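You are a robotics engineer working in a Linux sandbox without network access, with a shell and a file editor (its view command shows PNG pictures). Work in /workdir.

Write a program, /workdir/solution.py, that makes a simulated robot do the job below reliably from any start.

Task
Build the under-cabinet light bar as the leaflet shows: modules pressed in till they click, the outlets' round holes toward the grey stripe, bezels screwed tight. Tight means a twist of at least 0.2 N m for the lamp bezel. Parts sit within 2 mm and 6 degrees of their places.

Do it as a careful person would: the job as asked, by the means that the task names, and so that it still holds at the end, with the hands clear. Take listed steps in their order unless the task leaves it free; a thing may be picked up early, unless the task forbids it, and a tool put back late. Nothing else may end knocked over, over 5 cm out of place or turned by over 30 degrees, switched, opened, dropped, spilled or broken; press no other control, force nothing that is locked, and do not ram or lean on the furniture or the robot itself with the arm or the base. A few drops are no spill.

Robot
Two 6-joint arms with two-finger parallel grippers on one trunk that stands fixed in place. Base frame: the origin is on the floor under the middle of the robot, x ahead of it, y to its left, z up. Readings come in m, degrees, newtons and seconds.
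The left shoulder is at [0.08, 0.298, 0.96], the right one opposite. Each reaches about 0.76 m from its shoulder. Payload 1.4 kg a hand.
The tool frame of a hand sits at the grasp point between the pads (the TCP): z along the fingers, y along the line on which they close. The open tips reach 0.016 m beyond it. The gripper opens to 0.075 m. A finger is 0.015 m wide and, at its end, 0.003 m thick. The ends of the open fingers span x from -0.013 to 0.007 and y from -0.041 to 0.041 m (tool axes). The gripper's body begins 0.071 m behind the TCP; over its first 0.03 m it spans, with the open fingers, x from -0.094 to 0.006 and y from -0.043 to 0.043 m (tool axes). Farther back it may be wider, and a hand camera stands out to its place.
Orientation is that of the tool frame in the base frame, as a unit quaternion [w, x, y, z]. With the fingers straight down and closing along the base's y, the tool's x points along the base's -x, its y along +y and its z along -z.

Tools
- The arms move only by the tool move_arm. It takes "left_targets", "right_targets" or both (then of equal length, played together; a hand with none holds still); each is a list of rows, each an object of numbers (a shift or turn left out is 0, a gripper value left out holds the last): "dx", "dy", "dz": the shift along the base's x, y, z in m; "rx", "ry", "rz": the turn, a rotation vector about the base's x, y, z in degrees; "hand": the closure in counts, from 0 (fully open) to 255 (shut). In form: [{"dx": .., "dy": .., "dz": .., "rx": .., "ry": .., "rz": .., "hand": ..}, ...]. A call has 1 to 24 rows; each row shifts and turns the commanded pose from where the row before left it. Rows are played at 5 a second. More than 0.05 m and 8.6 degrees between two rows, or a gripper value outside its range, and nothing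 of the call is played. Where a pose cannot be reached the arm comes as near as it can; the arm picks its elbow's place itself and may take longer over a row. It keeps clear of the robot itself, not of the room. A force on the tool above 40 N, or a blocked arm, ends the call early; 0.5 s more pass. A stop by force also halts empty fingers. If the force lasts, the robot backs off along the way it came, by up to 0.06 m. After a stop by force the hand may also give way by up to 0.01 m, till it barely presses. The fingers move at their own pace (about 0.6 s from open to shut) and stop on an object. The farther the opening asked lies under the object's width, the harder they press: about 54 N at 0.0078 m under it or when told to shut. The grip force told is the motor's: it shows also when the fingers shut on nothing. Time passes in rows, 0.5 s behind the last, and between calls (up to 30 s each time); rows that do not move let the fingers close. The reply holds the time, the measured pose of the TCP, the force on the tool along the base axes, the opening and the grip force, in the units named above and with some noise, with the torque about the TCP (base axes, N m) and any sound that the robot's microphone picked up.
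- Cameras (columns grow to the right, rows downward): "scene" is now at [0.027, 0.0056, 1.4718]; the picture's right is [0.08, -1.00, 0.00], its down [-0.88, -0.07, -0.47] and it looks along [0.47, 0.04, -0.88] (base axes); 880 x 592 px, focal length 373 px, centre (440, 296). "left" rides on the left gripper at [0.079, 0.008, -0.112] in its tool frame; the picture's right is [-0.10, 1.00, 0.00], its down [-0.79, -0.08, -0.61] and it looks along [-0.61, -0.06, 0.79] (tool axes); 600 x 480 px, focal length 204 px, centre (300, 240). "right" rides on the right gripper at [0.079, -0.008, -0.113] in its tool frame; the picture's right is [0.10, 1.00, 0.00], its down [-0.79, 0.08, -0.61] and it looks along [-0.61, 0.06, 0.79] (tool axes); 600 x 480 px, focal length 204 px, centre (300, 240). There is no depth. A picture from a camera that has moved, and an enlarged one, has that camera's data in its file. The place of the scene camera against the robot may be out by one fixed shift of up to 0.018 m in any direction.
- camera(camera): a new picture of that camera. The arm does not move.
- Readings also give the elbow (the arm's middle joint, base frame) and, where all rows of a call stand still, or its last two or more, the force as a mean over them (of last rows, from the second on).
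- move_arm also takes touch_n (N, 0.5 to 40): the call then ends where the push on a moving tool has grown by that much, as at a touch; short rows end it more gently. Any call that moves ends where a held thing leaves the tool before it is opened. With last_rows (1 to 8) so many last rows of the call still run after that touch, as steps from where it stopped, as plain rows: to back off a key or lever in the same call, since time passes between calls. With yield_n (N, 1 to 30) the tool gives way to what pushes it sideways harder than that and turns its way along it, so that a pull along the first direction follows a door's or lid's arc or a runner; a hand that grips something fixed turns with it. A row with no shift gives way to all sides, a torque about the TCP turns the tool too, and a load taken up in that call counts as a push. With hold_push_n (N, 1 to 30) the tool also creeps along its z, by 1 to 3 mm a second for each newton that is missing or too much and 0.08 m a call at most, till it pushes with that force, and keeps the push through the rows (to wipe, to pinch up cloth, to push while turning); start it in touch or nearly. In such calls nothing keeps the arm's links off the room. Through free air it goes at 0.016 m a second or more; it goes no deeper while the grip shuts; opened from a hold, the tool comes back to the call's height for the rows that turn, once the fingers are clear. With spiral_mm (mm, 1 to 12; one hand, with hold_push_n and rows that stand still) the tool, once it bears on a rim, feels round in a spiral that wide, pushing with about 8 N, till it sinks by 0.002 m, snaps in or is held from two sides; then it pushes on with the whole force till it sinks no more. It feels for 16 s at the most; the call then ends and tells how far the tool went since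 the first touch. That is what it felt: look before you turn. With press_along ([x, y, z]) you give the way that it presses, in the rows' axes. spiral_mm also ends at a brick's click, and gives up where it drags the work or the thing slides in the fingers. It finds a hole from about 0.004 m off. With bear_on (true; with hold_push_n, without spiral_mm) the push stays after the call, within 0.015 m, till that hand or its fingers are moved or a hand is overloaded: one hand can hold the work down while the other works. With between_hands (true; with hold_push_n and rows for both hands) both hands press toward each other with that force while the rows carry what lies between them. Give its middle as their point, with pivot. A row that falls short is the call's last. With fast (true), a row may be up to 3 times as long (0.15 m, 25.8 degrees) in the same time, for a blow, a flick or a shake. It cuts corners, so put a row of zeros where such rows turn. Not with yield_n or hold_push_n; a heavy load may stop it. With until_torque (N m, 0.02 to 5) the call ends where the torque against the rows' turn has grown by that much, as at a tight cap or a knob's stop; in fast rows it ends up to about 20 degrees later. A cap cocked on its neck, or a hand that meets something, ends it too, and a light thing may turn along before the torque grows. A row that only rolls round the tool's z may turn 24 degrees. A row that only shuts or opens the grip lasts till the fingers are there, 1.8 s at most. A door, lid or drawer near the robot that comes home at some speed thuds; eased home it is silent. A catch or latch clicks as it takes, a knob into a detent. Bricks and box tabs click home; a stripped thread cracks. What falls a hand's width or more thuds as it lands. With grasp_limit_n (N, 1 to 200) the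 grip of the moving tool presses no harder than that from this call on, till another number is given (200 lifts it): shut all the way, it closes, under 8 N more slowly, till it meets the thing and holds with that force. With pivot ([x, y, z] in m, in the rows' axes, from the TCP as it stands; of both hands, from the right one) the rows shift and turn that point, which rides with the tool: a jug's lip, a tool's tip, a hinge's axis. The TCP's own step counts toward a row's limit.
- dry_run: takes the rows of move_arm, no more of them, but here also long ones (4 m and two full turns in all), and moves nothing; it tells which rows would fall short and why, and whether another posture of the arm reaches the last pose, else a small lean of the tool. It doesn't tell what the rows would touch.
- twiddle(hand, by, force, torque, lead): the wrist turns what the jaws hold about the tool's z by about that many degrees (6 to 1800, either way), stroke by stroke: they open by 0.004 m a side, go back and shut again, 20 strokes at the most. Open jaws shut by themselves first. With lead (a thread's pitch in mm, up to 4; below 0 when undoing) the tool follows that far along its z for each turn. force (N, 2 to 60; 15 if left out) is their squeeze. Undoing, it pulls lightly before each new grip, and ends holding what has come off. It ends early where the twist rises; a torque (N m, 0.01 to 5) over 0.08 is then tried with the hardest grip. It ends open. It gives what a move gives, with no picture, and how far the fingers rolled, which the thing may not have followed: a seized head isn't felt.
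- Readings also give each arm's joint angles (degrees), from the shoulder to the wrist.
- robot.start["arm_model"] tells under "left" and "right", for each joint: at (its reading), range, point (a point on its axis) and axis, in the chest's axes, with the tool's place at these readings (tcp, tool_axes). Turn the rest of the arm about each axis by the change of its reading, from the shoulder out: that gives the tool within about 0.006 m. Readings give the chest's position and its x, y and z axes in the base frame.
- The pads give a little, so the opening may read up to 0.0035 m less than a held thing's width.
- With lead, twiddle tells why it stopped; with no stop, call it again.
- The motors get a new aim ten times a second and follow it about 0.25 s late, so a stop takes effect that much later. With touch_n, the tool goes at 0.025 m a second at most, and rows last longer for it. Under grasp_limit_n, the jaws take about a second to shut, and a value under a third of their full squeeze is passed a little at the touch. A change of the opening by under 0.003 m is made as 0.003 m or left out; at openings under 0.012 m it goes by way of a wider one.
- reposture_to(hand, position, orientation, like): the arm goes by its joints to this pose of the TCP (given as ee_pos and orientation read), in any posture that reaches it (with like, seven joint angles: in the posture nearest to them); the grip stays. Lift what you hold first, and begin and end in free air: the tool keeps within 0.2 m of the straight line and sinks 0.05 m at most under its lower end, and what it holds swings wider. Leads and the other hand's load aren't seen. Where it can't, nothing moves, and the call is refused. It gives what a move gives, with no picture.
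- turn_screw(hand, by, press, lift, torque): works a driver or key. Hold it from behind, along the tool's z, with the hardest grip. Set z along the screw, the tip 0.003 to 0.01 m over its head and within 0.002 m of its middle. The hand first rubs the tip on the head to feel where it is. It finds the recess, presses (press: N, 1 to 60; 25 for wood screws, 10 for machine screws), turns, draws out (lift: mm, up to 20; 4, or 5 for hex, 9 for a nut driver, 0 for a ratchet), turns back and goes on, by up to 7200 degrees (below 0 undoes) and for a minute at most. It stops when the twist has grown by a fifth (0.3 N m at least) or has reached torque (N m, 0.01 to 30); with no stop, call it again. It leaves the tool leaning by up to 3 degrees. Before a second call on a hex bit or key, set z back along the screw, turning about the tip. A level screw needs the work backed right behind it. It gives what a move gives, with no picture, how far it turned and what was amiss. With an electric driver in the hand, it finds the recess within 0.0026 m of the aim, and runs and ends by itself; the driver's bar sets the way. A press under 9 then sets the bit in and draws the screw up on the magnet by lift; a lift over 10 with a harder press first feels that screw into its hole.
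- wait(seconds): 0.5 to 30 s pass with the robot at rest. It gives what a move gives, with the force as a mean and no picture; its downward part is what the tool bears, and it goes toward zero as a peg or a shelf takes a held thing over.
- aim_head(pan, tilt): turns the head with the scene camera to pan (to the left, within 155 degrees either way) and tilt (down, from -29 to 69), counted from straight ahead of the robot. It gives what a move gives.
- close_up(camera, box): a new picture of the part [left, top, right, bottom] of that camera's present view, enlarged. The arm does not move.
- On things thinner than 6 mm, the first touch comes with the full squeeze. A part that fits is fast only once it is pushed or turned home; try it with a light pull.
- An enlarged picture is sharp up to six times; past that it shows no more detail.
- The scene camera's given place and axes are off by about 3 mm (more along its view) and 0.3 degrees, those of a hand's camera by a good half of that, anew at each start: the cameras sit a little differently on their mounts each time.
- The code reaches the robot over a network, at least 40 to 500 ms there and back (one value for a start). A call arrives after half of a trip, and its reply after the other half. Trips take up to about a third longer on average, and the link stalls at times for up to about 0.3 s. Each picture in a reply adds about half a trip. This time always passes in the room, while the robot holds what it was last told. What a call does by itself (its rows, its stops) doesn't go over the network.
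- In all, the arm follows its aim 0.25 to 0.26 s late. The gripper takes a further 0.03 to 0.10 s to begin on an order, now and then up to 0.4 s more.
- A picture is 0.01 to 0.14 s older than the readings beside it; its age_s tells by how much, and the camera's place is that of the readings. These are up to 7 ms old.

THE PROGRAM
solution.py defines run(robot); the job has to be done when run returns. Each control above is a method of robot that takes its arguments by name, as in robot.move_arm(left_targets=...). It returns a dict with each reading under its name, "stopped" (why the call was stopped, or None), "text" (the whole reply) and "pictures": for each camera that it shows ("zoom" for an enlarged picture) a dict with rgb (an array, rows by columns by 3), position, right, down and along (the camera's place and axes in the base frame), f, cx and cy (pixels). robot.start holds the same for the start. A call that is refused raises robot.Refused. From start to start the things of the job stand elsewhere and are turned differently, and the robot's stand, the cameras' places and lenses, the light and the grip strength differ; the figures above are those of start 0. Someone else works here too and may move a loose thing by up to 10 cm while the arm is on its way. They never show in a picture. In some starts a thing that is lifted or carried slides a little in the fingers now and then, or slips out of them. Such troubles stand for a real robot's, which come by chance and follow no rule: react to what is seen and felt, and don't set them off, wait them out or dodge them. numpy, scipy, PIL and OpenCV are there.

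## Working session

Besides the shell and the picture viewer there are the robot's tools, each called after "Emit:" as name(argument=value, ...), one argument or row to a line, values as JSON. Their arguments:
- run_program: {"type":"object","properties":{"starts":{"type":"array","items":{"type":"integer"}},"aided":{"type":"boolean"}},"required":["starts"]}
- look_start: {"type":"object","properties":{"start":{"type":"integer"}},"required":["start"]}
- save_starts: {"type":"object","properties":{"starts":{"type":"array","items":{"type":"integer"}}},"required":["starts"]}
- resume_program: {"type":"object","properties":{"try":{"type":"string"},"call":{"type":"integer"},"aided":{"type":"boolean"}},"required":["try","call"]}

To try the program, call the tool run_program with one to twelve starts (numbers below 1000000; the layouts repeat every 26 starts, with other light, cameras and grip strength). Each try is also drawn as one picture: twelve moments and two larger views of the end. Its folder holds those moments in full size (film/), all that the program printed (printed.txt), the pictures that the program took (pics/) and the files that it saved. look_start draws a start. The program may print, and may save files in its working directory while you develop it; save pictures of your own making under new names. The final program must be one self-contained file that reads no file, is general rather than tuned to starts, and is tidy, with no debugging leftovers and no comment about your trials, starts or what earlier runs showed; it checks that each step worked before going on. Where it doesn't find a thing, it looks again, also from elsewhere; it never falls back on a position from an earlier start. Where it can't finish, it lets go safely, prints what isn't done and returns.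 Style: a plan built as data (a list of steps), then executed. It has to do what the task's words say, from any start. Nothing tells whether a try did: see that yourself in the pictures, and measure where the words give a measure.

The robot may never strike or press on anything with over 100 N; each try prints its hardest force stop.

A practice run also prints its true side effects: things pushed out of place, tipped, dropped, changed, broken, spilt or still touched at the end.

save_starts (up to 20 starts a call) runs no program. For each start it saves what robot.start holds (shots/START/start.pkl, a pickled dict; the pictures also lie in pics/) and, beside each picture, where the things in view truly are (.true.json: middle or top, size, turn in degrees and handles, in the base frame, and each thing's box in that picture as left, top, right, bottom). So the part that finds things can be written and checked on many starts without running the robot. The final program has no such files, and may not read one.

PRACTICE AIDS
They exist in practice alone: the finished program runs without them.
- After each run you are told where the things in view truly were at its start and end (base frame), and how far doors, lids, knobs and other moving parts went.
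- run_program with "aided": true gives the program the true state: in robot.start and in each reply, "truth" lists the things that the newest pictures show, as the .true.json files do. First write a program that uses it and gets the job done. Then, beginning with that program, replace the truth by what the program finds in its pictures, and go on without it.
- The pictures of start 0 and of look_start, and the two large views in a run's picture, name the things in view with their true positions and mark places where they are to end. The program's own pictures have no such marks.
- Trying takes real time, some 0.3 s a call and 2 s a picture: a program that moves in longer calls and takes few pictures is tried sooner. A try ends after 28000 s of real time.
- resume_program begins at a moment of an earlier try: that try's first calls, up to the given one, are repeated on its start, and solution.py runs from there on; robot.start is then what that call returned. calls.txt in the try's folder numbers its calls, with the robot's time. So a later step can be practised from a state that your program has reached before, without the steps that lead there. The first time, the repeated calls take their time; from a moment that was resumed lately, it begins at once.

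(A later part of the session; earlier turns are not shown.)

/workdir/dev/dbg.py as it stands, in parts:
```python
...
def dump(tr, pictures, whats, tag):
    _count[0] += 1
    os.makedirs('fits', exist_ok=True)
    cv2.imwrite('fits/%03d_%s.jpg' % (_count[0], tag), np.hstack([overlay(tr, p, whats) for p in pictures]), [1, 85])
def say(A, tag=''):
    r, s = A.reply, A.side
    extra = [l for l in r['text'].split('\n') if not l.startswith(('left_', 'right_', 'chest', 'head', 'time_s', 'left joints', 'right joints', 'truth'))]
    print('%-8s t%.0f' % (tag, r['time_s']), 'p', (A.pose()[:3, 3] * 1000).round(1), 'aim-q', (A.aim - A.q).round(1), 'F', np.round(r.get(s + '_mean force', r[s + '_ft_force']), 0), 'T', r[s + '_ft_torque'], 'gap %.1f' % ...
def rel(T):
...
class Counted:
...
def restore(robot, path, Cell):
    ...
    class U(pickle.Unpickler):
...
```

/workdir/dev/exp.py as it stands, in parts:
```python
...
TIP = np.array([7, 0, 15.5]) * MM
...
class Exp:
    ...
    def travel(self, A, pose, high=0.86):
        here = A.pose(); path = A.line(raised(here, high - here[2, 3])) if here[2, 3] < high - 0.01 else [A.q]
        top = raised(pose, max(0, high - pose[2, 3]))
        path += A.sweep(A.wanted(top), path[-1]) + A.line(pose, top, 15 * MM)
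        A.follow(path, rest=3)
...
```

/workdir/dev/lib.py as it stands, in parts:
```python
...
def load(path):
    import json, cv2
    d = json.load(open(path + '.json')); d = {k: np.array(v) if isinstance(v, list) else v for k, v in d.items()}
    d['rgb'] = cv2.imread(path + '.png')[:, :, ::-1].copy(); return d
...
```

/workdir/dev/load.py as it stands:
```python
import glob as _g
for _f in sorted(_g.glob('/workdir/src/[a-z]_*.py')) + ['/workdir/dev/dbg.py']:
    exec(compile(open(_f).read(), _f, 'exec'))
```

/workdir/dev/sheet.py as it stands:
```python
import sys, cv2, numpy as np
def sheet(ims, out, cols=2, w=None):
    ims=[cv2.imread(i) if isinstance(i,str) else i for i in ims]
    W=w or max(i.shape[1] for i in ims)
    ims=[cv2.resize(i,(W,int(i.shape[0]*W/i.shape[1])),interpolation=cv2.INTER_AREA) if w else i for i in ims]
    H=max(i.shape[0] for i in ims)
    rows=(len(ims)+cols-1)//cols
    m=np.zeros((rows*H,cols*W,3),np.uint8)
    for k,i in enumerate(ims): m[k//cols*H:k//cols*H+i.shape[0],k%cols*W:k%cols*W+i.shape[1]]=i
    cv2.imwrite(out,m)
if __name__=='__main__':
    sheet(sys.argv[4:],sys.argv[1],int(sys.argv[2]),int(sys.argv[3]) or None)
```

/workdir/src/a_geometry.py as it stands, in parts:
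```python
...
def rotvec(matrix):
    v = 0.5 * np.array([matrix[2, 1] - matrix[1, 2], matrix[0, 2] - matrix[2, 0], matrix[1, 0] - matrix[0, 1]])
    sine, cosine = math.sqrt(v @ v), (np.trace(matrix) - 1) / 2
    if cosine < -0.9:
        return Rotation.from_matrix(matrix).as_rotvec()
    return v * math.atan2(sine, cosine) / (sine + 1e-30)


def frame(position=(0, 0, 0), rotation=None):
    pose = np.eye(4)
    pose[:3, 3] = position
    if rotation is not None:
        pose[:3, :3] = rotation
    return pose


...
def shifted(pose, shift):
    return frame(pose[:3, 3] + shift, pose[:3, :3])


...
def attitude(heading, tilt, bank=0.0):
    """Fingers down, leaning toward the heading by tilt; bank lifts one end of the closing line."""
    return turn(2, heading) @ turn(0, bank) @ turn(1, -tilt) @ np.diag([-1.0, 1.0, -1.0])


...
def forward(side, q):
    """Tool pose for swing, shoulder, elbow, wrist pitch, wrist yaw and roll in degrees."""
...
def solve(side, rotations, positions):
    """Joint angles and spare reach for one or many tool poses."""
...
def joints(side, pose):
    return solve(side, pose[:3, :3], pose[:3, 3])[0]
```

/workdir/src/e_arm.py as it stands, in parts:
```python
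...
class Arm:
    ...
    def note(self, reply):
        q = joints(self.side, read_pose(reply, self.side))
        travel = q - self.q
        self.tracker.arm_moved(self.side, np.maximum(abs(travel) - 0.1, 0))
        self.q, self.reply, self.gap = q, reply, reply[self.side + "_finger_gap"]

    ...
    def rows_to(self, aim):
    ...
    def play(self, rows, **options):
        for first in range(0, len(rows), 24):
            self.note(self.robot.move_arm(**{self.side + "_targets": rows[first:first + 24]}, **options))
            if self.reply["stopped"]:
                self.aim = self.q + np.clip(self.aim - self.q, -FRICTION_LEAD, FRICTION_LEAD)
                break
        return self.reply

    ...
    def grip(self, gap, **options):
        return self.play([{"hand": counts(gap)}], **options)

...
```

```bash
cd /workdir && R=$(ls -d runs/* | tail -1); cut -c1-215 $R/printed.txt | sed 's/ sd \[.*//' | head -64; python dev/sheet.py /tmp/a.png 3 600 $R/prof_*_0.png $R/prof_*_10.png
```

```text
push     t88 p [524.6 117.1 793.9] aim-q [-0.3 -1.1  2.2 -0.7 -0.3 -0.3] F [-13.   4.  17.] T [-0.05, -0.18, 0.06] gap 37.6 54.1 heard: snap
open     t92 p [524.6 116.5 797.5] aim-q [-0.3 -1.3  2.4 -2.7 -0.7 -0.3] F [ 1. -0.  0.] T [0.04, -0.02, -0.02] gap 47.7 0.1
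  look lamp_set {'bar': 0.95, 'part': 0.8} part [-0.1232  0.2908 -0.3015  0.1434 -0.3635  0.0002]
   T lamp module [0.525, 0.12, 0.784] [0.039, 0.039, 0.021] 99.0 2 [0.773, 0.795] {}
   T lamp module [0.641, 0.231, 0.75] [0.039, 0.039, 0.021] 41.0 0 [0.74, 0.761] {}
  look reflector_hover {'bar': 0.82, 'part': 0.27} part [ 6.318  -7.6217  0.0033  0.      0.      0.0463]
  err [  5.7314  16.2399 -13.2974]
down     t105 p [555.  405.6 759.2] aim-q [-2.  -4.   6.  -4.  -0.9 -1.3] F [-5.  4. 21.] T [-0.58, 0.19, -0.35] gap 54.6 0.0
  look reflector_down {'part': 0.26} part [ 6.4271 -7.6242 -0.002   0.      0.     -0.5354]
  err [ 6.5721 15.5779 -0.3294]
  err [ 7.6736 15.5627 -0.5373]
  err [ 8.4848 15.1552 -0.4277]
shut     t111 p [577.6 395.8 754.6] aim-q [-0.6 -5.1  5.7  2.2 -1.3 -0.4] F [-3.  1. 14.] T [-0.29, 0.32, -0.1] gap 9.0 53.6
lifted   t113 p [598.2 398.5 755.7] aim-q [-0.4 -7.9  1.6  7.7 -1.1 -0.4] F [-4. -0.  1.] T [-0.08, -0.03, -0.05] gap 9.2 53.9
  look reflector_held {'part': 0.15} part [ 0.4385 -3.6242  0.7258 -1.1519  1.9707 -0.0101]
CKPT reflector_held call 75
  look over {'bar': 0.92, 'part': 0.1} part [ 0.4681 -3.6791 -0.2797 -1.0854  2.1478  0.044 ]
miss [ 32.43   1.46 -14.7   -0.81  -4.   -10.39]
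miss [ 39.26   2.72 -38.84  -0.98  -6.17  -9.39]
CKPT reflector_over call 86
push     t140 p [585.9 116.  764.5] aim-q [-1.6 -8.9  1.2 14.2  0.  -1.3] F [ 5. -0.  4.] T [-0.09, 0.0, -0.04] gap 1.7 54.2
miss [ 39.1    2.24 -42.15  -0.89  -6.43  -9.37]
  look in {'bar': 0.78, 'part': 0.0} part [ 0.4978 -3.6807 -0.2576 -1.0809  2.1607  0.0427]
miss [ 39.98   1.56 -39.71  -0.96  -6.64  -9.39]
   T reflector [0.423, -0.074, 0.746] [0.038, 0.038, 0.011] 30.0 0 [0.74, 0.751] {}
CKPT reflector_on call 90
push     t145 p [587.3 115.3 764.3] aim-q [-1.5 -9.3  1.4 14.5  0.3 -1.3] F [-10.   5.  18.] T [-0.09, -0.05, -0.04] gap 1.7 53.6
miss [ 40.89   1.4  -42.46  -0.75  -6.76  -9.33]
open     t147 p [645.1  98.2 763.8] aim-q [-0.3 -1.3  0.9  0.4  0.7 -0.6] F [ 4. -1.  2.] T [0.16, 0.49, 0.03] gap 11.5 0.1 stops so far: 1, the hardest at 44 N
  look set {'bar': 0.87, 'part': 0.26} part [ 0.5063 -1.1575  0.9437 -1.2358 -0.0888  0.0003]
   T reflector [0.644, 0.087, 0.746] [0.038, 0.038, 0.011] -176.0 0 [0.74, 0.751] {}
   T reflector [0.423, -0.074, 0.746] [0.038, 0.038, 0.011] 30.0 0 [0.74, 0.751] {}
  look lens_hover {'bar': 0.85, 'part': 0.9} part [ 0.0035 -0.6092 -0.0353  0.      0.     -0.0237]
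  err [ -0.5723   5.2835 -13.7281]
down     t160 p [399.8  10.6 756.9] aim-q [-0.4  0.9  0.9 -1.   0.9 -1. ] F [-1.  2. 10.] T [-0.18, 0.06, -0.03] gap 54.8 0.2 stops so far: 1, the hardest at 44 N
  look lens_down {'part': 0.83} part [-0.0197 -0.6177 -0.0332  0.      0.      1.2006]
  err [ 2.8667  3.3026 -1.2291]
  err [ 1.8999  3.2005 -1.9563]
  err [ 1.4836  3.6639 -2.5661]
shut     t166 p [398.9  11.4 756. ] aim-q [-0.7 -1.6 -1.   1.1  0.7 -1.1] F [-1.  1. -0.] T [0.06, -0.05, -0.02] gap 37.8 54.8 stops so far: 1, the hardest at 44 N
lifted   t168 p [393.3  17.2 780. ] aim-q [-0.5 -2.7 -2.4  2.3  0.6 -0.6] F [-0.  1. -3.] T [0.01, -0.09, 0.01] gap 37.8 53.7 stops so far: 1, the hardest at 44 N
  look lens_held {'part': 0.87} part [-1.3639  0.6529 -0.9759 -0.0807 -0.2569 -0.0022]
CKPT lens_held call 110
  look over {'bar': 0.96, 'part': 0.81} part [-1.296   0.6114 -1.1041 -0.0867 -0.3532 -0.0015]
miss [-0.7   7.31  6.21  0.91  0.7  -7.79]
miss [-0.14  7.11 -1.64  0.78  0.1  -7.98]
CKPT lens_over call 121
push     t193 p [528.6 124.1 808.8] aim-q [-0.6 -1.5 -1.4  3.   1.2 -0.5] F [ 3. -1.  7.] T [0.05, 0.2, -0.02] gap 37.8 54.0 stops so far: 1, the hardest at 44 N
miss [ 4.64  4.91 -3.9   0.31 -1.26 -8.02]
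  look in {'bar': 0.64, 'part': 0.8} part [-1.1341  0.6202 -0.8695 -0.059  -0.3398 -0.006 ]
miss [ 6.26  4.26 -2.31  0.21 -1.61 -8.03]
   T frosted lens [0.233, -0.004, 0.746] [0.039, 0.039, 0.012] -53.0 0 [0.74, 0.752] {}
   T frosted lens [0.53, 0.126, 0.801] [0.039, 0.039, 0.012] 51.0 1 [0.794, 0.807] {}
   T frosted lens [0.473, -0.243, 0.746] [0.039, 0.039, 0.012] -138.0 0 [0.74, 0.752] {}
CKPT lens_on call 125
push     t197 p [532.7 121.6 807.9] aim-q [-0.5 -1.5 -2.1  4.8  1.1 -0.4] F [-1.  1. 17.] T [0.12, 0.44, 0.01] gap 37.8 54.0 stops so far: 1, the hardest at 44 N
miss [ 9.48  2.2  -4.48 -0.23 -2.62 -8.09]
open     t200 p [547.3 117.9 786.5] aim-q [-0.4 -3.2 -2.   8.1  0.3 -0.1] F [-4.  2. 20.] T [-0.33, 0.17, -0.11] gap 47.7 0.0 stops so far: 1, the hardest at 44 N
  look set {'bar': 0.92, 'part': 0.14} part [ 0.3754  0.8828  0.3837  0.0262 -0.0542 -0.0114]
   T frosted lens [0.233, -0.004, 0.746] [0.039, 0.039, 0.012] -53.0 0 [0.74, 0.752] {}
   T frosted lens [0.588, 0.118, 0.747] [0.039, 0.039, 0.012] 55.0 6 [0.739, 0.756] {}
   T frosted lens [0.473, -0.243, 0.746] [0.039, 0.039, 0.012] -138.0 0 [0.74, 0.752] {}
  look bezel_hover {'bar': 0.0, 'part': 0.81} part [ 0.4404  0.7005  0.0119  0.      0.     -0.3347]
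  err [ -6.7088   4.7987 -46.8602]
```

View /tmp/a.png

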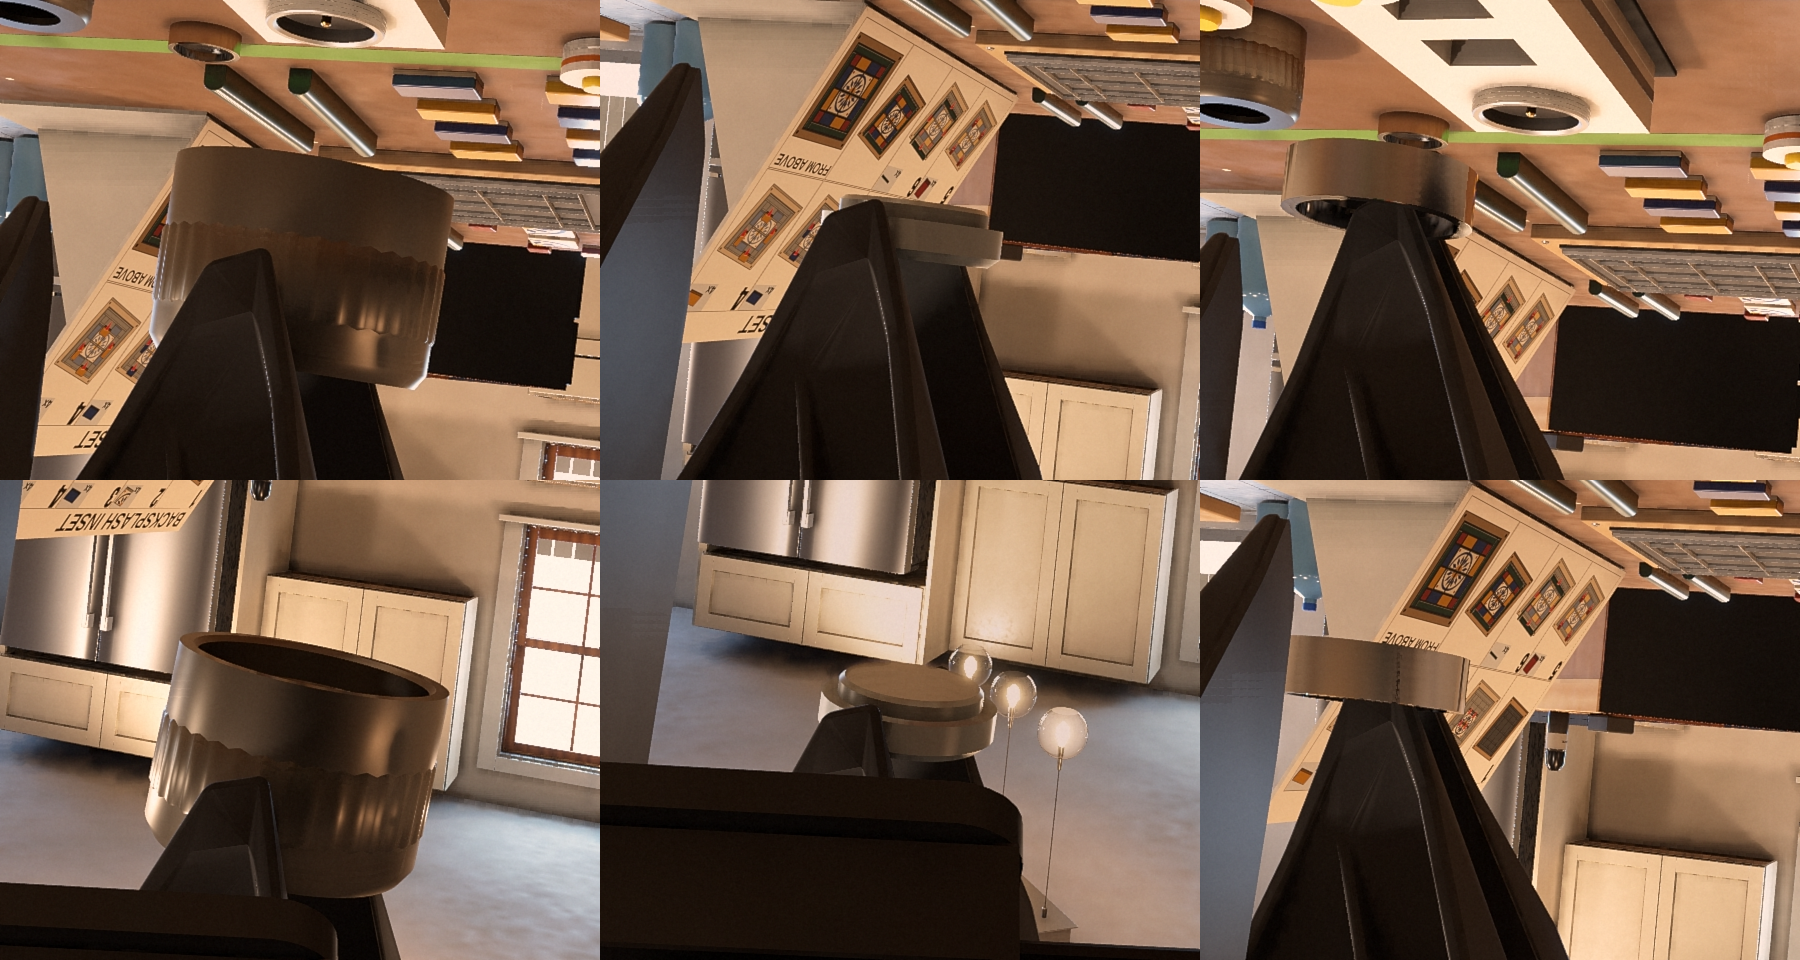

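```bash
cd /workdir && cat > /tmp/t3.py <<'E'
exec(open('/workdir/dev/load.py').read())
def jac(side,q):
    T=forward(side,q); J=np.zeros((6,6))
    for j in range(6):
        d=q.copy(); d[j]+=0.01; U=forward(side,d)
        J[:,j]=np.r_[U[:3,3]-T[:3,3],rotvec(U[:3,:3]@T[:3,:3].T)]/(0.01*DEG)
    return J
for s in (0,1,2):
    log=pickle.load(open(f'/workdir/runs/009_start{s}/log.pkl','rb'))
    D=np.array([l[3]-l[2] for l in log]); tau=np.array([-jac('left',l[2]).T@np.r_[l[7],l[8]] for l in log])
    for j in range(6):
        a=np.polyfit(D[:,j]*DEG,tau[:,j],1); print(s,j,'kp %.1f off %.2f rms %.3f'%(a[0],a[1],np.std(tau[:,j]-np.polyval(a,D[:,j]*DEG))),end=' | ')
    print()
J=jac('left',log[0][2]); K=np.diag([80,80,80,10,10,10.]); print(J@np.linalg.inv(K)@J.T*1000)
E
python /tmp/t3.py; cd runs/012_start0/fits;  python /workdir/dev/sheet.py /tmp/a.png 1 1400 002*.jpg
```

```text
0 0 kp 48.2 off -0.01 rms 0.096 | 0 1 kp -32.7 off -0.22 rms 0.597 | 0 2 kp 166.2 off 0.38 rms 0.783 | 0 3 kp 156.7 off 0.09 rms 0.499 | 0 4 kp -4.3 off -0.02 rms 0.047 | 0 5 kp 14.2 off -0.01 rms 0.041 | 
1 0 kp 42.1 off 0.03 rms 0.096 | 1 1 kp -32.2 off -0.20 rms 0.524 | 1 2 kp 161.9 off 0.61 rms 0.979 | 1 3 kp 122.8 off 0.06 rms 0.517 | 1 4 kp -4.6 off -0.03 rms 0.051 | 1 5 kp 15.0 off 0.01 rms 0.046 | 
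2 0 kp 49.7 off -0.02 rms 0.114 | 2 1 kp -38.1 off -0.29 rms 0.531 | 2 2 kp 154.6 off 0.15 rms 1.175 | 2 3 kp 121.3 off -0.05 rms 0.609 | 2 4 kp -4.8 off -0.03 rms 0.056 | 2 5 kp 12.7 off 0.04 rms 0.038 | 
[[  6.67  -0.32   2.49  -4.63 -26.56   4.07]
 [ -0.32   6.33  -1.04  19.27   4.5    7.24]
 [  2.49  -1.04   4.24  -5.49 -13.22   0.14]
 [ -4.63  19.27  -5.49 106.08  11.28  -2.67]
 [-26.56   4.5  -13.22  11.28 119.42  -6.53]
 [  4.07   7.24   0.14  -2.67  -6.53 112.  ]]
```

View /tmp/a.png

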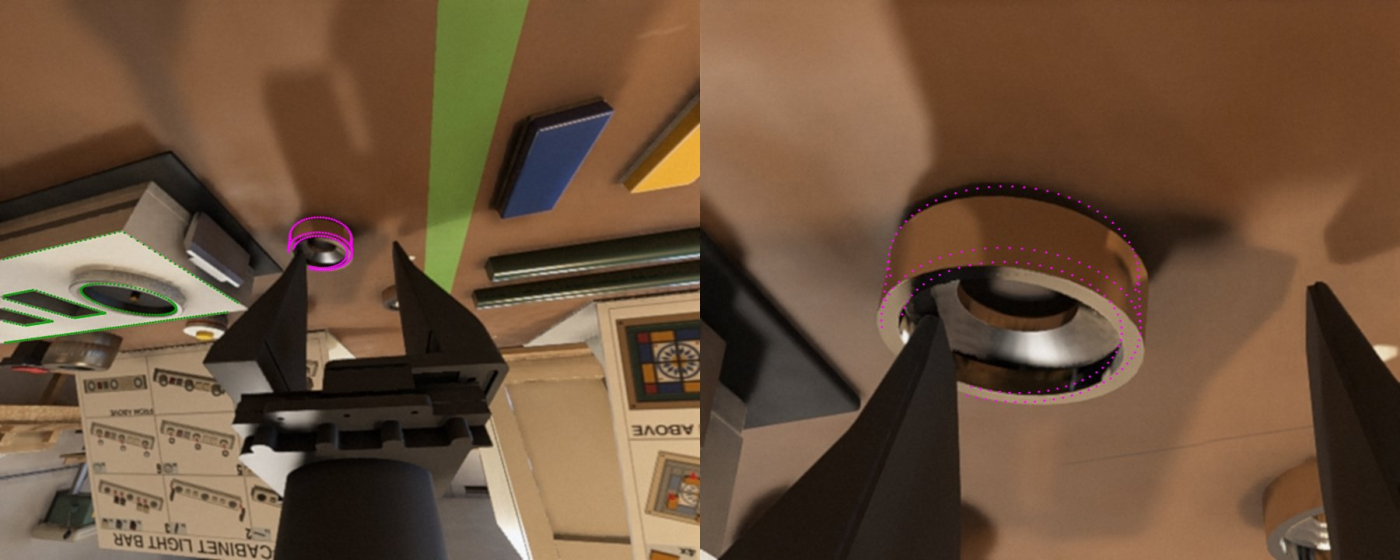

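```bash
cd /workdir && cat > /tmp/t3.py <<'E'
exec(open('/workdir/dev/load.py').read())
from scipy.optimize import least_squares
def jac(side,q):
    T=forward(side,q); J=np.zeros((6,6))
    for j in range(6):
        d=q.copy(); d[j]+=0.01; U=forward(side,d)
        J[:,j]=np.r_[U[:3,3]-T[:3,3],rotvec(U[:3,:3]@T[:3,:3].T)]/(0.01*DEG)
    return J
D=pickle.load(open('/tmp/cal.pkl','rb'))
for key in D:
    s=key[1]; rows=[(jac(s,d[0]),(d[1]-d[0])*DEG,np.array(d[6].get(s+'_mean force',d[6][s+'_ft_force'])),np.array(d[6][s+'_ft_torque'])) for d in D[key]]
    for name,f in (('pinv',lambda J:np.linalg.pinv(J[:3].T)),('full',lambda J:np.linalg.inv(J.T)[:3])):
        A=np.vstack([np.hstack([-f(J)*d,-f(J)[:,1:3]]) for J,d,F,T in rows]); b=np.concatenate([r[2] for r in rows])
        k=np.linalg.lstsq(A,b,rcond=None)[0]; print(key,name,k.round(1),'rms %.2f of %.2f'%(np.std(b-A@k),np.std(b)))
    A=np.vstack([np.hstack([-np.linalg.inv(J.T)[3:]*d]) for J,d,F,T in rows]); b=np.concatenate([r[3] for r in rows])
    k=np.linalg.lstsq(A,b,rcond=None)[0]; print(key,'torque',k.round(1),'rms %.3f of %.3f'%(np.std(b-A@k),np.std(b)))
    A=np.vstack([np.hstack([-np.linalg.pinv(J[3:].T)*d]) for J,d,F,T in rows])
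    k=np.linalg.lstsq(A,b,rcond=None)[0]; print(key,'torque pinv',k.round(1),'rms %.3f of %.3f'%(np.std(b-A@k),np.std(b)))
E
python /tmp/t3.py
```

```text
(0, 'left') pinv [ 15.2   7.  214.8 -11.1  -0.5 143.4  -0.3   0.5] rms 1.16 of 4.09
(0, 'left') full [32.1 45.4 15.9 15.5 -0.2  1.  -0.   0.1] rms 1.07 of 4.09
(0, 'left') torque [ 1.4  1.3 -1.   2.5  3.2  3.5] rms 0.028 of 0.059
(0, 'left') torque pinv [ 0.3  2.8  4.7 14.9  5.2  9.1] rms 0.023 of 0.059
(0, 'right') pinv [ 16.4   7.8 221.    3.9  -0.3 -34.1  -0.1   0.4] rms 1.23 of 4.19
(0, 'right') full [ 51.3  69.7 -17.9  53.8   4.6  -5.4  -0.1   0. ] rms 0.85 of 4.19
(0, 'right') torque [-5.   2.4 -2.3  3.2  3.9  3.6] rms 0.027 of 0.068
(0, 'right') torque pinv [-0.4  7.  10.6 14.8  5.7  8.6] rms 0.025 of 0.068
(8, 'left') pinv [ 14.9   9.2 186.6 -12.1  -4.2 151.   -0.1   0.4] rms 1.52 of 4.29
(8, 'left') full [20.6 43.6 18.8  7.7 -5.3  9.4 -0.   0. ] rms 0.99 of 4.29
(8, 'left') torque [-4.   2.4 -1.9  2.6  3.1  4.2] rms 0.030 of 0.059
(8, 'left') torque pinv [ 3.1  3.2  5.6 14.8  5.6  9.6] rms 0.028 of 0.059
(8, 'right') pinv [ 61.4  17.8 207.4  53.4  15.6 332.5  -0.3  -0.2] rms 1.74 of 4.10
(8, 'right') full [32.5 40.8 29.9 -2.1  9.   1.2  0.1 -0. ] rms 0.95 of 4.10
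(8, 'right') torque [-1.5  0.2  0.2  1.8  3.8  2.4] rms 0.028 of 0.057
(8, 'right') torque pinv [-2.4  0.  -0.5 10.5  5.8  6.9] rms 0.025 of 0.057
(11, 'left') pinv [ 22.2  27.6 219.3  70.2   4.6 179.3  -0.1   0.6] rms 2.54 of 4.50
(11, 'left') full [25.3 56.9 13.1 -6.9 11.8  1.1 -0.   0. ] rms 1.54 of 4.50
(11, 'left') torque [-4.2  1.4 -1.2  2.   4.   3.6] rms 0.033 of 0.061
(11, 'left') torque pinv [ 0.4  5.2  6.7 11.8  5.6  8.8] rms 0.030 of 0.061
(11, 'right') pinv [  39.9   14.7  175.2   -7.   -27.  -141.4    0.1   -0.8] rms 1.64 of 3.47
(11, 'right') full [26.6 47.1 18.1 13.3 -0.2  3.1 -0.1 -0.1] rms 1.24 of 3.47
(11, 'right') torque [-3.7  1.9 -1.8  3.3  2.5  3.9] rms 0.029 of 0.066
(11, 'right') torque pinv [ 4.4  3.3  6.  15.3  5.2  9.2] rms 0.028 of 0.066
```

```bash
cd /workdir && cat >> /tmp/t3.py <<'E'
print()
for key in D:
    s=key[1]; rows=[(jac(s,d[0]),(d[1]-d[0])*DEG,np.array(d[6].get(s+'_mean force',d[6][s+'_ft_force'])),np.array(d[6][s+'_ft_torque'])) for d in D[key]]
    def res(x):
        out=[]
        for J,d,F,T in rows:
            w=-np.linalg.solve(J@J.T+np.diag([x[6]**2]*3+[x[7]**2]*3),J@(x[:6]*d+np.r_[0,x[8:10],0,0,0]))
            out.append(np.r_[(w[:3]-F)/0.3,(w[3:]-T)/0.025])
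        return np.ravel(out)
    r=least_squares(res,[50,50,50,10,10,10,0.02,0.3,0,0],loss='soft_l1'); e=r.fun.reshape(-1,6)
    print(key,r.x.round(3),'rms',e[:,:3].std()*0.3,e[:,3:].std()*0.025)
E
python /tmp/t3.py | tail -6
```

```text
(0, 'left') [ 48.56  -3.26 113.11  35.39  14.48   4.41   0.     3.48  -0.2   -0.44] rms 2.532454633553565 0.05260422702768545
(0, 'right') [53.33 -5.72 95.05  5.86 69.64 15.96 -0.   40.18 -0.26  0.81] rms 2.8817645639458336 0.0672988287986288
(8, 'left') [41.49 31.18 87.3  66.66 76.71 13.99 -0.    3.68 -0.12  0.42] rms 3.100245701304503 0.0476036155896148
(8, 'right') [68.36 -1.55 81.34  4.38 64.52 36.59 -0.   34.69 -0.27  0.58] rms 3.006945495741563 0.05637822129228298
(11, 'left') [54.58 -2.55 83.71 12.02 83.9  -1.31  0.   19.34 -0.14 -0.69] rms 3.582922618729665 0.060148650838027035
(11, 'right') [ 51.79 -16.17  91.96   5.46  -7.93   0.01  -0.     2.89  -0.26  -0.11] rms 2.6068406337437424 0.06374270327060266
```

```bash
cd /workdir && cat > solution.py <<'E'
exec(open('/workdir/dev/load.py').read()); exec(open('/workdir/dev/exp.py').read())
def run(robot):
    c = restore(robot, '/workdir/runs/010_start0/ck_cal.pkl', Exp); A = c.arms['right']; tr = c.tracker
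    log = []
    def rec(tag):
        say(A, tag); log.append((tag, A.q.copy(), A.aim.copy(), A.reply.get('right_mean force', A.reply['right_ft_force']), A.reply['right_ft_torque']))
    A.grip(0); R = attitude(0, 20)
    at = lambda z: frame(np.array([0.51, -0.30, TABLE_Z + z * MM]) - R @ TIP, R)
    c.travel(A, at(20)); A.go(at(5), step=4 * MM); rec('above')
    base = A.aim.copy(); B = forward('right', base)
    def cmd(d, **k): A.play(A.rows_to(joints('right', shifted(B, np.array(d) * MM))) + [{}] * 3, **k); rec(str(d))
    for d in [(0, 0, -10), (0, 0, -20), (0, 0, -30), (-10, 0, -30), (-20, 0, -30), (10, 0, -30), (0, 10, -30), (0, -10, -30), (0, 0, -30), (0, 0, -10), (0, 0, 40)]: cmd(d)
    for name, k in (('push10', dict(hold_push_n=10, press_along=[0, 0, -1])), ('push20', dict(hold_push_n=20, press_along=[0, 0, -1])), ('spiral', dict(hold_push_n=10, spiral_mm=4, press_along=[0, 0, -1]))):
        A.lag[:] = 0; A.aim = joints('right', shifted(B, (0, 0, 0.04)))
        cmd((0, 0, 0)); A.play([{}] * 15, **k); rec(name); A.note(c.robot.wait(seconds=1.5)); rec('wait')
        cmd((0, 0, 40))
        e = forward('right', A.q)[:3, 3] - forward('right', log[11][1])[:3, 3]; print('   offset', e * 1000)
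        c.robot.move_arm(right_targets=[dict(zip(('dx', 'dy', 'dz'), map(float, -e)))])
    pickle.dump(log, open('log.pkl', 'wb'))
E
```

```text
(no output)
```

Emit:
resume_program(
  try="010_start0",
  call=22,
)

```text
start 0: the program crashed; ended at 65 s after 19 calls; force stops 0; side effects: none; picture: runs/013_start0/film.png
truly, at the start (base frame, m): reflector middle [0.64, 0.439, 0.746], turned 83.0 degrees; frosted lens middle [0.233, -0.004, 0.746], turned -53.0 degrees; reflector middle [0.545, 0.397, 0.746], turned 177.0 degrees; frosted lens middle [0.401, 0.008, 0.746], turned 61.0 degrees; reflector middle [0.423, -0.074, 0.746], turned 30.0 degrees; frosted lens middle [0.473, -0.243, 0.746], turned -138.0 degrees; end cover middle [0.666, -0.216, 0.755], turned 18.0 degrees; end cover middle [0.319, 0.384, 0.755], turned -103.0 degrees; lamp module middle [0.428, 0.439, 0.75], turned 69.0 degrees; lamp bezel middle [0.645, 0.313, 0.759], turned -62.0 degrees; lamp module middle [0.445, 0.112, 0.75], turned 93.0 degrees; lamp bezel middle [0.359, 0.244, 0.759], turned 144.0 degrees; lamp module middle [0.641, 0.231, 0.75], turned 41.0 degrees; lamp bezel middle [0.645, 0.058, 0.759], turned -21.0 degrees; outlet module middle [0.569, -0.187, 0.756], turned -15.0 degrees; outlet module middle [0.433, -0.147, 0.756], turned -127.0 degrees
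truly, at the end (base frame, m): reflector middle [0.64, 0.439, 0.746], turned 83.0 degrees; frosted lens middle [0.233, -0.004, 0.746], turned -53.0 degrees; reflector middle [0.545, 0.397, 0.746], turned 177.0 degrees; frosted lens middle [0.401, 0.008, 0.746], turned 61.0 degrees; reflector middle [0.423, -0.074, 0.746], turned 30.0 degrees; frosted lens middle [0.473, -0.243, 0.746], turned -138.0 degrees; end cover middle [0.666, -0.216, 0.755], turned 18.0 degrees; end cover middle [0.319, 0.384, 0.755], turned -103.0 degrees; lamp module middle [0.428, 0.439, 0.75], turned 69.0 degrees; lamp bezel middle [0.645, 0.313, 0.759], turned -62.0 degrees; lamp module middle [0.445, 0.112, 0.75], turned 93.0 degrees; lamp bezel middle [0.359, 0.244, 0.759], turned 144.0 degrees; lamp module middle [0.641, 0.231, 0.75], turned 41.0 degrees; lamp bezel middle [0.645, 0.058, 0.759], turned -21.0 degrees; outlet module middle [0.569, -0.187, 0.756], turned -15.0 degrees; outlet module middle [0.433, -0.147, 0.756], turned -127.0 degrees
37.2
(0, 0, -30) t44 p [ 509.7 -297.8  729.4] aim-q [-0.2  1.2  0.5 -0.7 -0.6  0.4] F [1. 0. 3.] T [-0.08, 0.08, 0.01] gap 0.0 37.0
(-10, 0, -30) t45 p [ 493.8 -297.9  717.8] aim-q [-0.2 -0.4  0.5 -0.7 -0.5  0.5] F [ 3.  1. -0.] T [-0.07, 0.05, 0.0] gap 0.0 37.4
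(-20, 0, -30) t47 p [ 479.4 -299.8  709.7] aim-q [-0.1 -1.6  0.5 -0.6 -0.8  0.4] F [ 6. -0. -2.] T [-0.09, 0.07, 0.03] gap 0.0 36.8
(10, 0, -30) t48 p [ 517.1 -298.9  725.9] aim-q [-0.1  1.3 -0.9  0.9 -0.6  0.5] F [-5. -0.  2.] T [-0.06, -0.09, 0.0] gap 0.0 36.7
(0, 10, -30) t50 p [ 505.2 -293.6  718.7] aim-q [ 0.5 -0.3  0.6 -0.5 -0.4  0.7] F [ 4. -1.  0.] T [0.07, 0.11, 0.06] gap 0.0 37.1
(0, -10, -30) t51 p [ 505.2 -306.4  718.6] aim-q [-0.3 -0.3  0.5 -0.4 -0.7 -0.8] F [ 2.  1. -0.] T [-0.01, 0.03, -0.09] gap 0.0 36.8
(0, 0, -30) t53 p [ 505.1 -301.2  718.3] aim-q [ 0.3 -0.3  0.5 -0.4 -0.3  0.3] F [ 3. -1. -0.] T [-0.05, 0.08, 0.0] gap 0.0 37.0
(0, 0, -10) t54 p [ 504.4 -300.8  728.9] aim-q [ 0.3 -1.6  0.3  1.  -0.3  0.2] F [ 5. -1. -3.] T [-0.03, -0.06, 0.01] gap 0.0 36.9
(0, 0, 40) t56 p [ 498.1 -300.8  775.7] aim-q [ 0.3 -1.4 -0.9  0.9 -0.3  0.3] F [-1. -0. -2.] T [-0.05, -0.06, 0.03] gap 0.0 36.6
(0, 0, 0) t57 p [ 508.2 -301.   756.2] aim-q [ 0.3  0.9  0.6 -0.6 -0.3  0.3] F [-0. -1.  2.] T [-0.07, 0.07, 0.0] gap 0.0 36.6
push10   t61 p [ 508.6 -302.3  697.6] aim-q [ 0.3 -7.5  0.2  8.3 -0.6  0.5] F [-0. -1.  3.] T [0.11, 0.09, 0.05] gap 0.0 37.3
wait     t63 p [ 509.  -302.3  697.1] aim-q [ 0.2 -7.6  0.2  8.5 -0.8  0.4] F [-3. -1.  5.] T [0.16, 0.14, 0.08] gap 0.0 37.0
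(0, 0, 40) t64 p [ 504.1 -302.1  713.4] aim-q [  0.3 -10.1  -1.5  11.2  -0.6   0.4] F [ 4. -0. -3.] T [-0.08, -0.06, -0.01] gap 0.0 37.3
   offset [  7.   -1.3 -60.6]
Traceback (most recent call last):
  File "solution.py", line 18, in run
    c.robot.move_arm(right_targets=[dict(zip(('dx', 'dy', 'dz'), map(float, -e)))])
    ~~~~~~~~~~~~~~~~^^^^^^^^^^^^^^^^^^^^^^^^^^^^^^^^^^^^^^^^^^^^^^^^^^^^^^^^^^^^^^^
  File "/workdir/dev/dbg.py", line 29, in call
    return v(**a)
Refused: row 1 steps farther than a row can; nothing moved
```

```bash
cd /workdir && R=$(ls -d runs/* | tail -1); cut -c1-215 $R/printed.txt | sed 's/ gap .*54\..//' | head -18
```

```text
above    t40 p [ 510.6 -297.1  760.6] aim-q [-0.4  1.1  0.9 -0.9 -0.8  0.3] F [0. 0. 3.] T [-0.1, 0.08, 0.01] gap 0.0 37.1
(0, 0, -10) t41 p [ 510.3 -297.4  750. ] aim-q [-0.3  1.2  0.5 -0.6 -0.6  0.4] F [0. 0. 3.] T [-0.05, 0.08, 0.01] gap 0.0 36.5
(0, 0, -20) t42 p [ 509.7 -297.6  739.7] aim-q [-0.3  1.2  0.5 -0.8 -0.6  0.4] F [0. 1. 3.] T [-0.11, 0.1, -0.03] gap 0.0 37.2
(0, 0, -30) t44 p [ 509.7 -297.8  729.4] aim-q [-0.2  1.2  0.5 -0.7 -0.6  0.4] F [1. 0. 3.] T [-0.08, 0.08, 0.01] gap 0.0 37.0
(-10, 0, -30) t45 p [ 493.8 -297.9  717.8] aim-q [-0.2 -0.4  0.5 -0.7 -0.5  0.5] F [ 3.  1. -0.] T [-0.07, 0.05, 0.0] gap 0.0 37.4
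(-20, 0, -30) t47 p [ 479.4 -299.8  709.7] aim-q [-0.1 -1.6  0.5 -0.6 -0.8  0.4] F [ 6. -0. -2.] T [-0.09, 0.07, 0.03] gap 0.0 36.8
(10, 0, -30) t48 p [ 517.1 -298.9  725.9] aim-q [-0.1  1.3 -0.9  0.9 -0.6  0.5] F [-5. -0.  2.] T [-0.06, -0.09, 0.0] gap 0.0 36.7
(0, 10, -30) t50 p [ 505.2 -293.6  718.7] aim-q [ 0.5 -0.3  0.6 -0.5 -0.4  0.7] F [ 4. -1.  0.] T [0.07, 0.11, 0.06] gap 0.0 37.1
(0, -10, -30) t51 p [ 505.2 -306.4  718.6] aim-q [-0.3 -0.3  0.5 -0.4 -0.7 -0.8] F [ 2.  1. -0.] T [-0.01, 0.03, -0.09] gap 0.0 36.8
(0, 0, -30) t53 p [ 505.1 -301.2  718.3] aim-q [ 0.3 -0.3  0.5 -0.4 -0.3  0.3] F [ 3. -1. -0.] T [-0.05, 0.08, 0.0] gap 0.0 37.0
(0, 0, -10) t54 p [ 504.4 -300.8  728.9] aim-q [ 0.3 -1.6  0.3  1.  -0.3  0.2] F [ 5. -1. -3.] T [-0.03, -0.06, 0.01] gap 0.0 36.9
(0, 0, 40) t56 p [ 498.1 -300.8  775.7] aim-q [ 0.3 -1.4 -0.9  0.9 -0.3  0.3] F [-1. -0. -2.] T [-0.05, -0.06, 0.03] gap 0.0 36.6
(0, 0, 0) t57 p [ 508.2 -301.   756.2] aim-q [ 0.3  0.9  0.6 -0.6 -0.3  0.3] F [-0. -1.  2.] T [-0.07, 0.07, 0.0] gap 0.0 36.6
push10   t61 p [ 508.6 -302.3  697.6] aim-q [ 0.3 -7.5  0.2  8.3 -0.6  0.5] F [-0. -1.  3.] T [0.11, 0.09, 0.05] gap 0.0 37.3
wait     t63 p [ 509.  -302.3  697.1] aim-q [ 0.2 -7.6  0.2  8.5 -0.8  0.4] F [-3. -1.  5.] T [0.16, 0.14, 0.08] gap 0.0 37.0
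(0, 0, 40) t64 p [ 504.1 -302.1  713.4] aim-q [  0.3 -10.1  -1.5  11.2  -0.6   0.4] F [ 4. -0. -3.] T [-0.08, -0.06, -0.01] gap 0.0 37.3
   offset [  7.   -1.3 -60.6]
Traceback (most recent call last):
```

```bash
cd /workdir && sed -i "s/'right'/'left'/g; s/right_/left_/g; s/\[0.51, -0.30,/[0.44, 0.335,/" solution.py && sed -i "s/        c.robot.move_arm(left_targets=.*/        c.robot.move_arm(left_targets=[dict(zip(('dx', 'dy', 'dz'), map(float, -e \/ 2)))] * 2)/" solution.py && sed -i "s/ 'gap %.1f' % (1000 \* A.gap), r\[s + '_grip_force'\],/ 'g%.1f' % (1000 * A.gap),/" dev/dbg.py && cat >> dev/dbg.py <<'E'
def quiet():
    """keeps the tool's reply short: the log goes to out.txt"""
    import sys
    sys.stdout = open('out.txt', 'w', buffering=1)
E
sed -i 's/^def run(robot):/def run(robot):\n    quiet()/' solution.py
```

```text
(no output)
```

Emit:
resume_program(
  try="010_start0",
  call=22,
)

```text
start 0: the program ran to its end; ended at 99 s after 29 calls; force stops 0; side effects: none; picture: runs/014_start0/film.png
truly, at the start (base frame, m): reflector middle [0.64, 0.439, 0.746], turned 83.0 degrees; frosted lens middle [0.233, -0.004, 0.746], turned -53.0 degrees; reflector middle [0.545, 0.397, 0.746], turned 177.0 degrees; frosted lens middle [0.401, 0.008, 0.746], turned 61.0 degrees; reflector middle [0.423, -0.074, 0.746], turned 30.0 degrees; frosted lens middle [0.473, -0.243, 0.746], turned -138.0 degrees; end cover middle [0.666, -0.216, 0.755], turned 18.0 degrees; end cover middle [0.319, 0.384, 0.755], turned -103.0 degrees; lamp module middle [0.428, 0.439, 0.75], turned 69.0 degrees; lamp bezel middle [0.645, 0.313, 0.759], turned -62.0 degrees; lamp module middle [0.445, 0.112, 0.75], turned 93.0 degrees; lamp bezel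 middle [0.359, 0.244, 0.759], turned 144.0 degrees; lamp module middle [0.641, 0.231, 0.75], turned 41.0 degrees; lamp bezel middle [0.645, 0.058, 0.759], turned -21.0 degrees; outlet module middle [0.569, -0.187, 0.756], turned -15.0 degrees; outlet module middle [0.433, -0.147, 0.756], turned -127.0 degrees
truly, at the end (base frame, m): reflector middle [0.64, 0.439, 0.746], turned 83.0 degrees; frosted lens middle [0.233, -0.004, 0.746], turned -53.0 degrees; reflector middle [0.545, 0.397, 0.746], turned 177.0 degrees; frosted lens middle [0.401, 0.008, 0.746], turned 61.0 degrees; reflector middle [0.423, -0.074, 0.746], turned 30.0 degrees; frosted lens middle [0.473, -0.243, 0.746], turned -138.0 degrees; end cover middle [0.666, -0.216, 0.755], turned 18.0 degrees; end cover middle [0.319, 0.384, 0.755], turned -103.0 degrees; lamp module middle [0.428, 0.439, 0.75], turned 69.0 degrees; lamp bezel middle [0.645, 0.313, 0.759], turned -62.0 degrees; lamp module middle [0.445, 0.112, 0.75], turned 93.0 degrees; lamp bezel middle [0.359, 0.244, 0.759], turned 144.0 degrees; lamp module middle [0.641, 0.231, 0.75], turned 41.0 degrees; lamp bezel middle [0.645, 0.058, 0.759], turned -21.0 degrees; outlet module middle [0.569, -0.187, 0.756], turned -15.0 degrees; outlet module middle [0.433, -0.147, 0.756], turned -127.0 degrees
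```

```bash
cd /workdir && R=$(ls -d runs/* | tail -1); cut -c1-215 $R/out.txt
```

```text
above    t39 p [441.  333.7 759.8] aim-q [-0.   1.   0.8 -0.7  0.1  0.5] F [1. 0. 3.] T [-0.01, 0.08, 0.03] g0.0
(0, 0, -10) t41 p [440.9 334.2 756.1] aim-q [-0.1  2.1  0.8 -1.6  0.1  0.4] F [-1. -0.  8.] T [0.05, 0.09, 0.01] g0.0
(0, 0, -20) t42 p [440.9 334.1 755.6] aim-q [-0.1  3.7  1.1 -3.6  0.1  0.4] F [-4. -0. 14.] T [0.04, 0.12, 0.03] g0.0
(0, 0, -30) t44 p [440.8 333.7 754.8] aim-q [-0.   5.4  1.1 -5.3  0.1  0.4] F [-7. -0. 23.] T [0.08, 0.1, -0.01] g0.0
(-10, 0, -30) t45 p [440.4 334.5 755.2] aim-q [ 0.   4.8  2.2 -4.6  0.1  0.5] F [-3. -1. 23.] T [0.1, 0.18, 0.04] g0.0
(-20, 0, -30) t46 p [439.2 334.9 755.3] aim-q [ 0.1  4.7  2.1 -2.3  0.2  0.7] F [-3. -1. 22.] T [0.07, 0.15, 0.01] g0.0
(10, 0, -30) t48 p [441.6 333.6 754.8] aim-q [-0.2  5.8  0.2 -6.3 -0.   0.3] F [-12.  -1.  26.] T [0.08, 0.06, 0.05] g0.0
(0, 10, -30) t49 p [441.2 336.6 755.2] aim-q [ 0.4  4.9  2.1 -6.8 -1.1  1.6] F [-4. -2. 24.] T [0.05, 0.21, 0.13] g0.0
(0, -10, -30) t51 p [441.3 332.1 755. ] aim-q [-1.   5.   2.  -6.3  0.3 -1. ] F [-4.  2. 24.] T [0.03, 0.21, -0.06] g0.0
(0, 0, -30) t52 p [441.  334.6 754.7] aim-q [ 0.1  5.1  1.6 -6.   0.7  0.4] F [-5. -1. 24.] T [0.07, 0.21, 0.03] g0.0
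(0, 0, -10) t54 p [441.1 334.5 756.4] aim-q [ 0.1  1.9  1.5 -2.6  0.7  0.4] F [ 0. -0. 12.] T [0.06, 0.12, 0.04] g0.0
(0, 0, 40) t56 p [429.7 332.8 782.5] aim-q [ 0.1 -1.2 -0.5  0.6  0.5  0.5] F [ 1. -1. -3.] T [0.07, -0.02, 0.09] g0.0
(0, 0, 0) t57 p [438.1 333.6 756.2] aim-q [ 0.1  0.6  0.8 -0.8  0.4  0.5] F [ 0. -0.  2.] T [0.05, 0.06, 0.03] g0.0
push10   t61 p [439.2 333.5 754.6] aim-q [ 0.1  0.4  0.7 -0.1  0.4  0.4] F [-3. -1. 11.] T [0.11, 0.11, 0.07] g0.0
wait     t63 p [439.2 333.5 754.6] aim-q [ 0.1  0.4  0.7 -0.1  0.4  0.4] F [-3. -1. 13.] T [0.08, 0.09, 0.03] g0.0
(0, 0, 40) t64 p [429.  332.6 766.2] aim-q [ 0.1 -3.6 -0.9  3.2  0.4  0.4] F [ 1. -0. -2.] T [0.06, -0.02, 0.06] g0.0
   offset [  0.1   0.1 -15. ]
(0, 0, 0) t67 p [438.  333.7 758. ] aim-q [ 0.   0.9  0.9 -1.2  0.4  0.5] F [-0. -1.  2.] T [0.01, 0.09, 0.05] g0.0
push20   t70 p [439.4 334.3 754.2] aim-q [-0.   0.3  0.7 -0.1  0.3  0.4] F [-6. -1. 18.] T [0.11, 0.05, 0.08] g0.0
wait     t72 p [439.4 334.3 754.2] aim-q [-0.   0.3  0.7 -0.1  0.3  0.4] F [-7. -1. 22.] T [0.12, 0.07, 0.06] g0.0
(0, 0, 40) t74 p [433.8 333.5 756.3] aim-q [-0.  -5.4 -1.1  6.   0.2  0.4] F [ 3. -0. -1.] T [0.04, -0.08, 0.08] g0.0
   offset [  4.9   1.  -24.9]
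(0, 0, 0) t76 p [428.5 332.9 755.4] aim-q [-0.   1.4 -0.6 -1.2  0.2  0.3] F [-0.  0.  5.] T [0.06, 0.11, 0.06] g0.0
spiral   t94 p [428.9 331.1 754.8] aim-q [ 0.1  0.7  0.6 -2.7  0.   0.3] F [-4. -0. 11.] T [0.04, 0.12, 0.09] g0.0 the left tool went since the first touch: [0.0003, 0.0001, 0.0]
wait     t96 p [428.9 331.  754.8] aim-q [ 0.2  0.7  0.6 -2.7  0.1  0.4] F [-2.  1. 11.] T [0.01, 0.12, 0.09] g0.0
(0, 0, 40) t98 p [428.7 330.5 773.2] aim-q [ 0.3 -2.2 -1.2  2.4  0.1  0.3] F [ 1.  1. -3.] T [0.03, -0.03, -0.05] g0.0
   offset [-0.2 -2.  -8. ]
```

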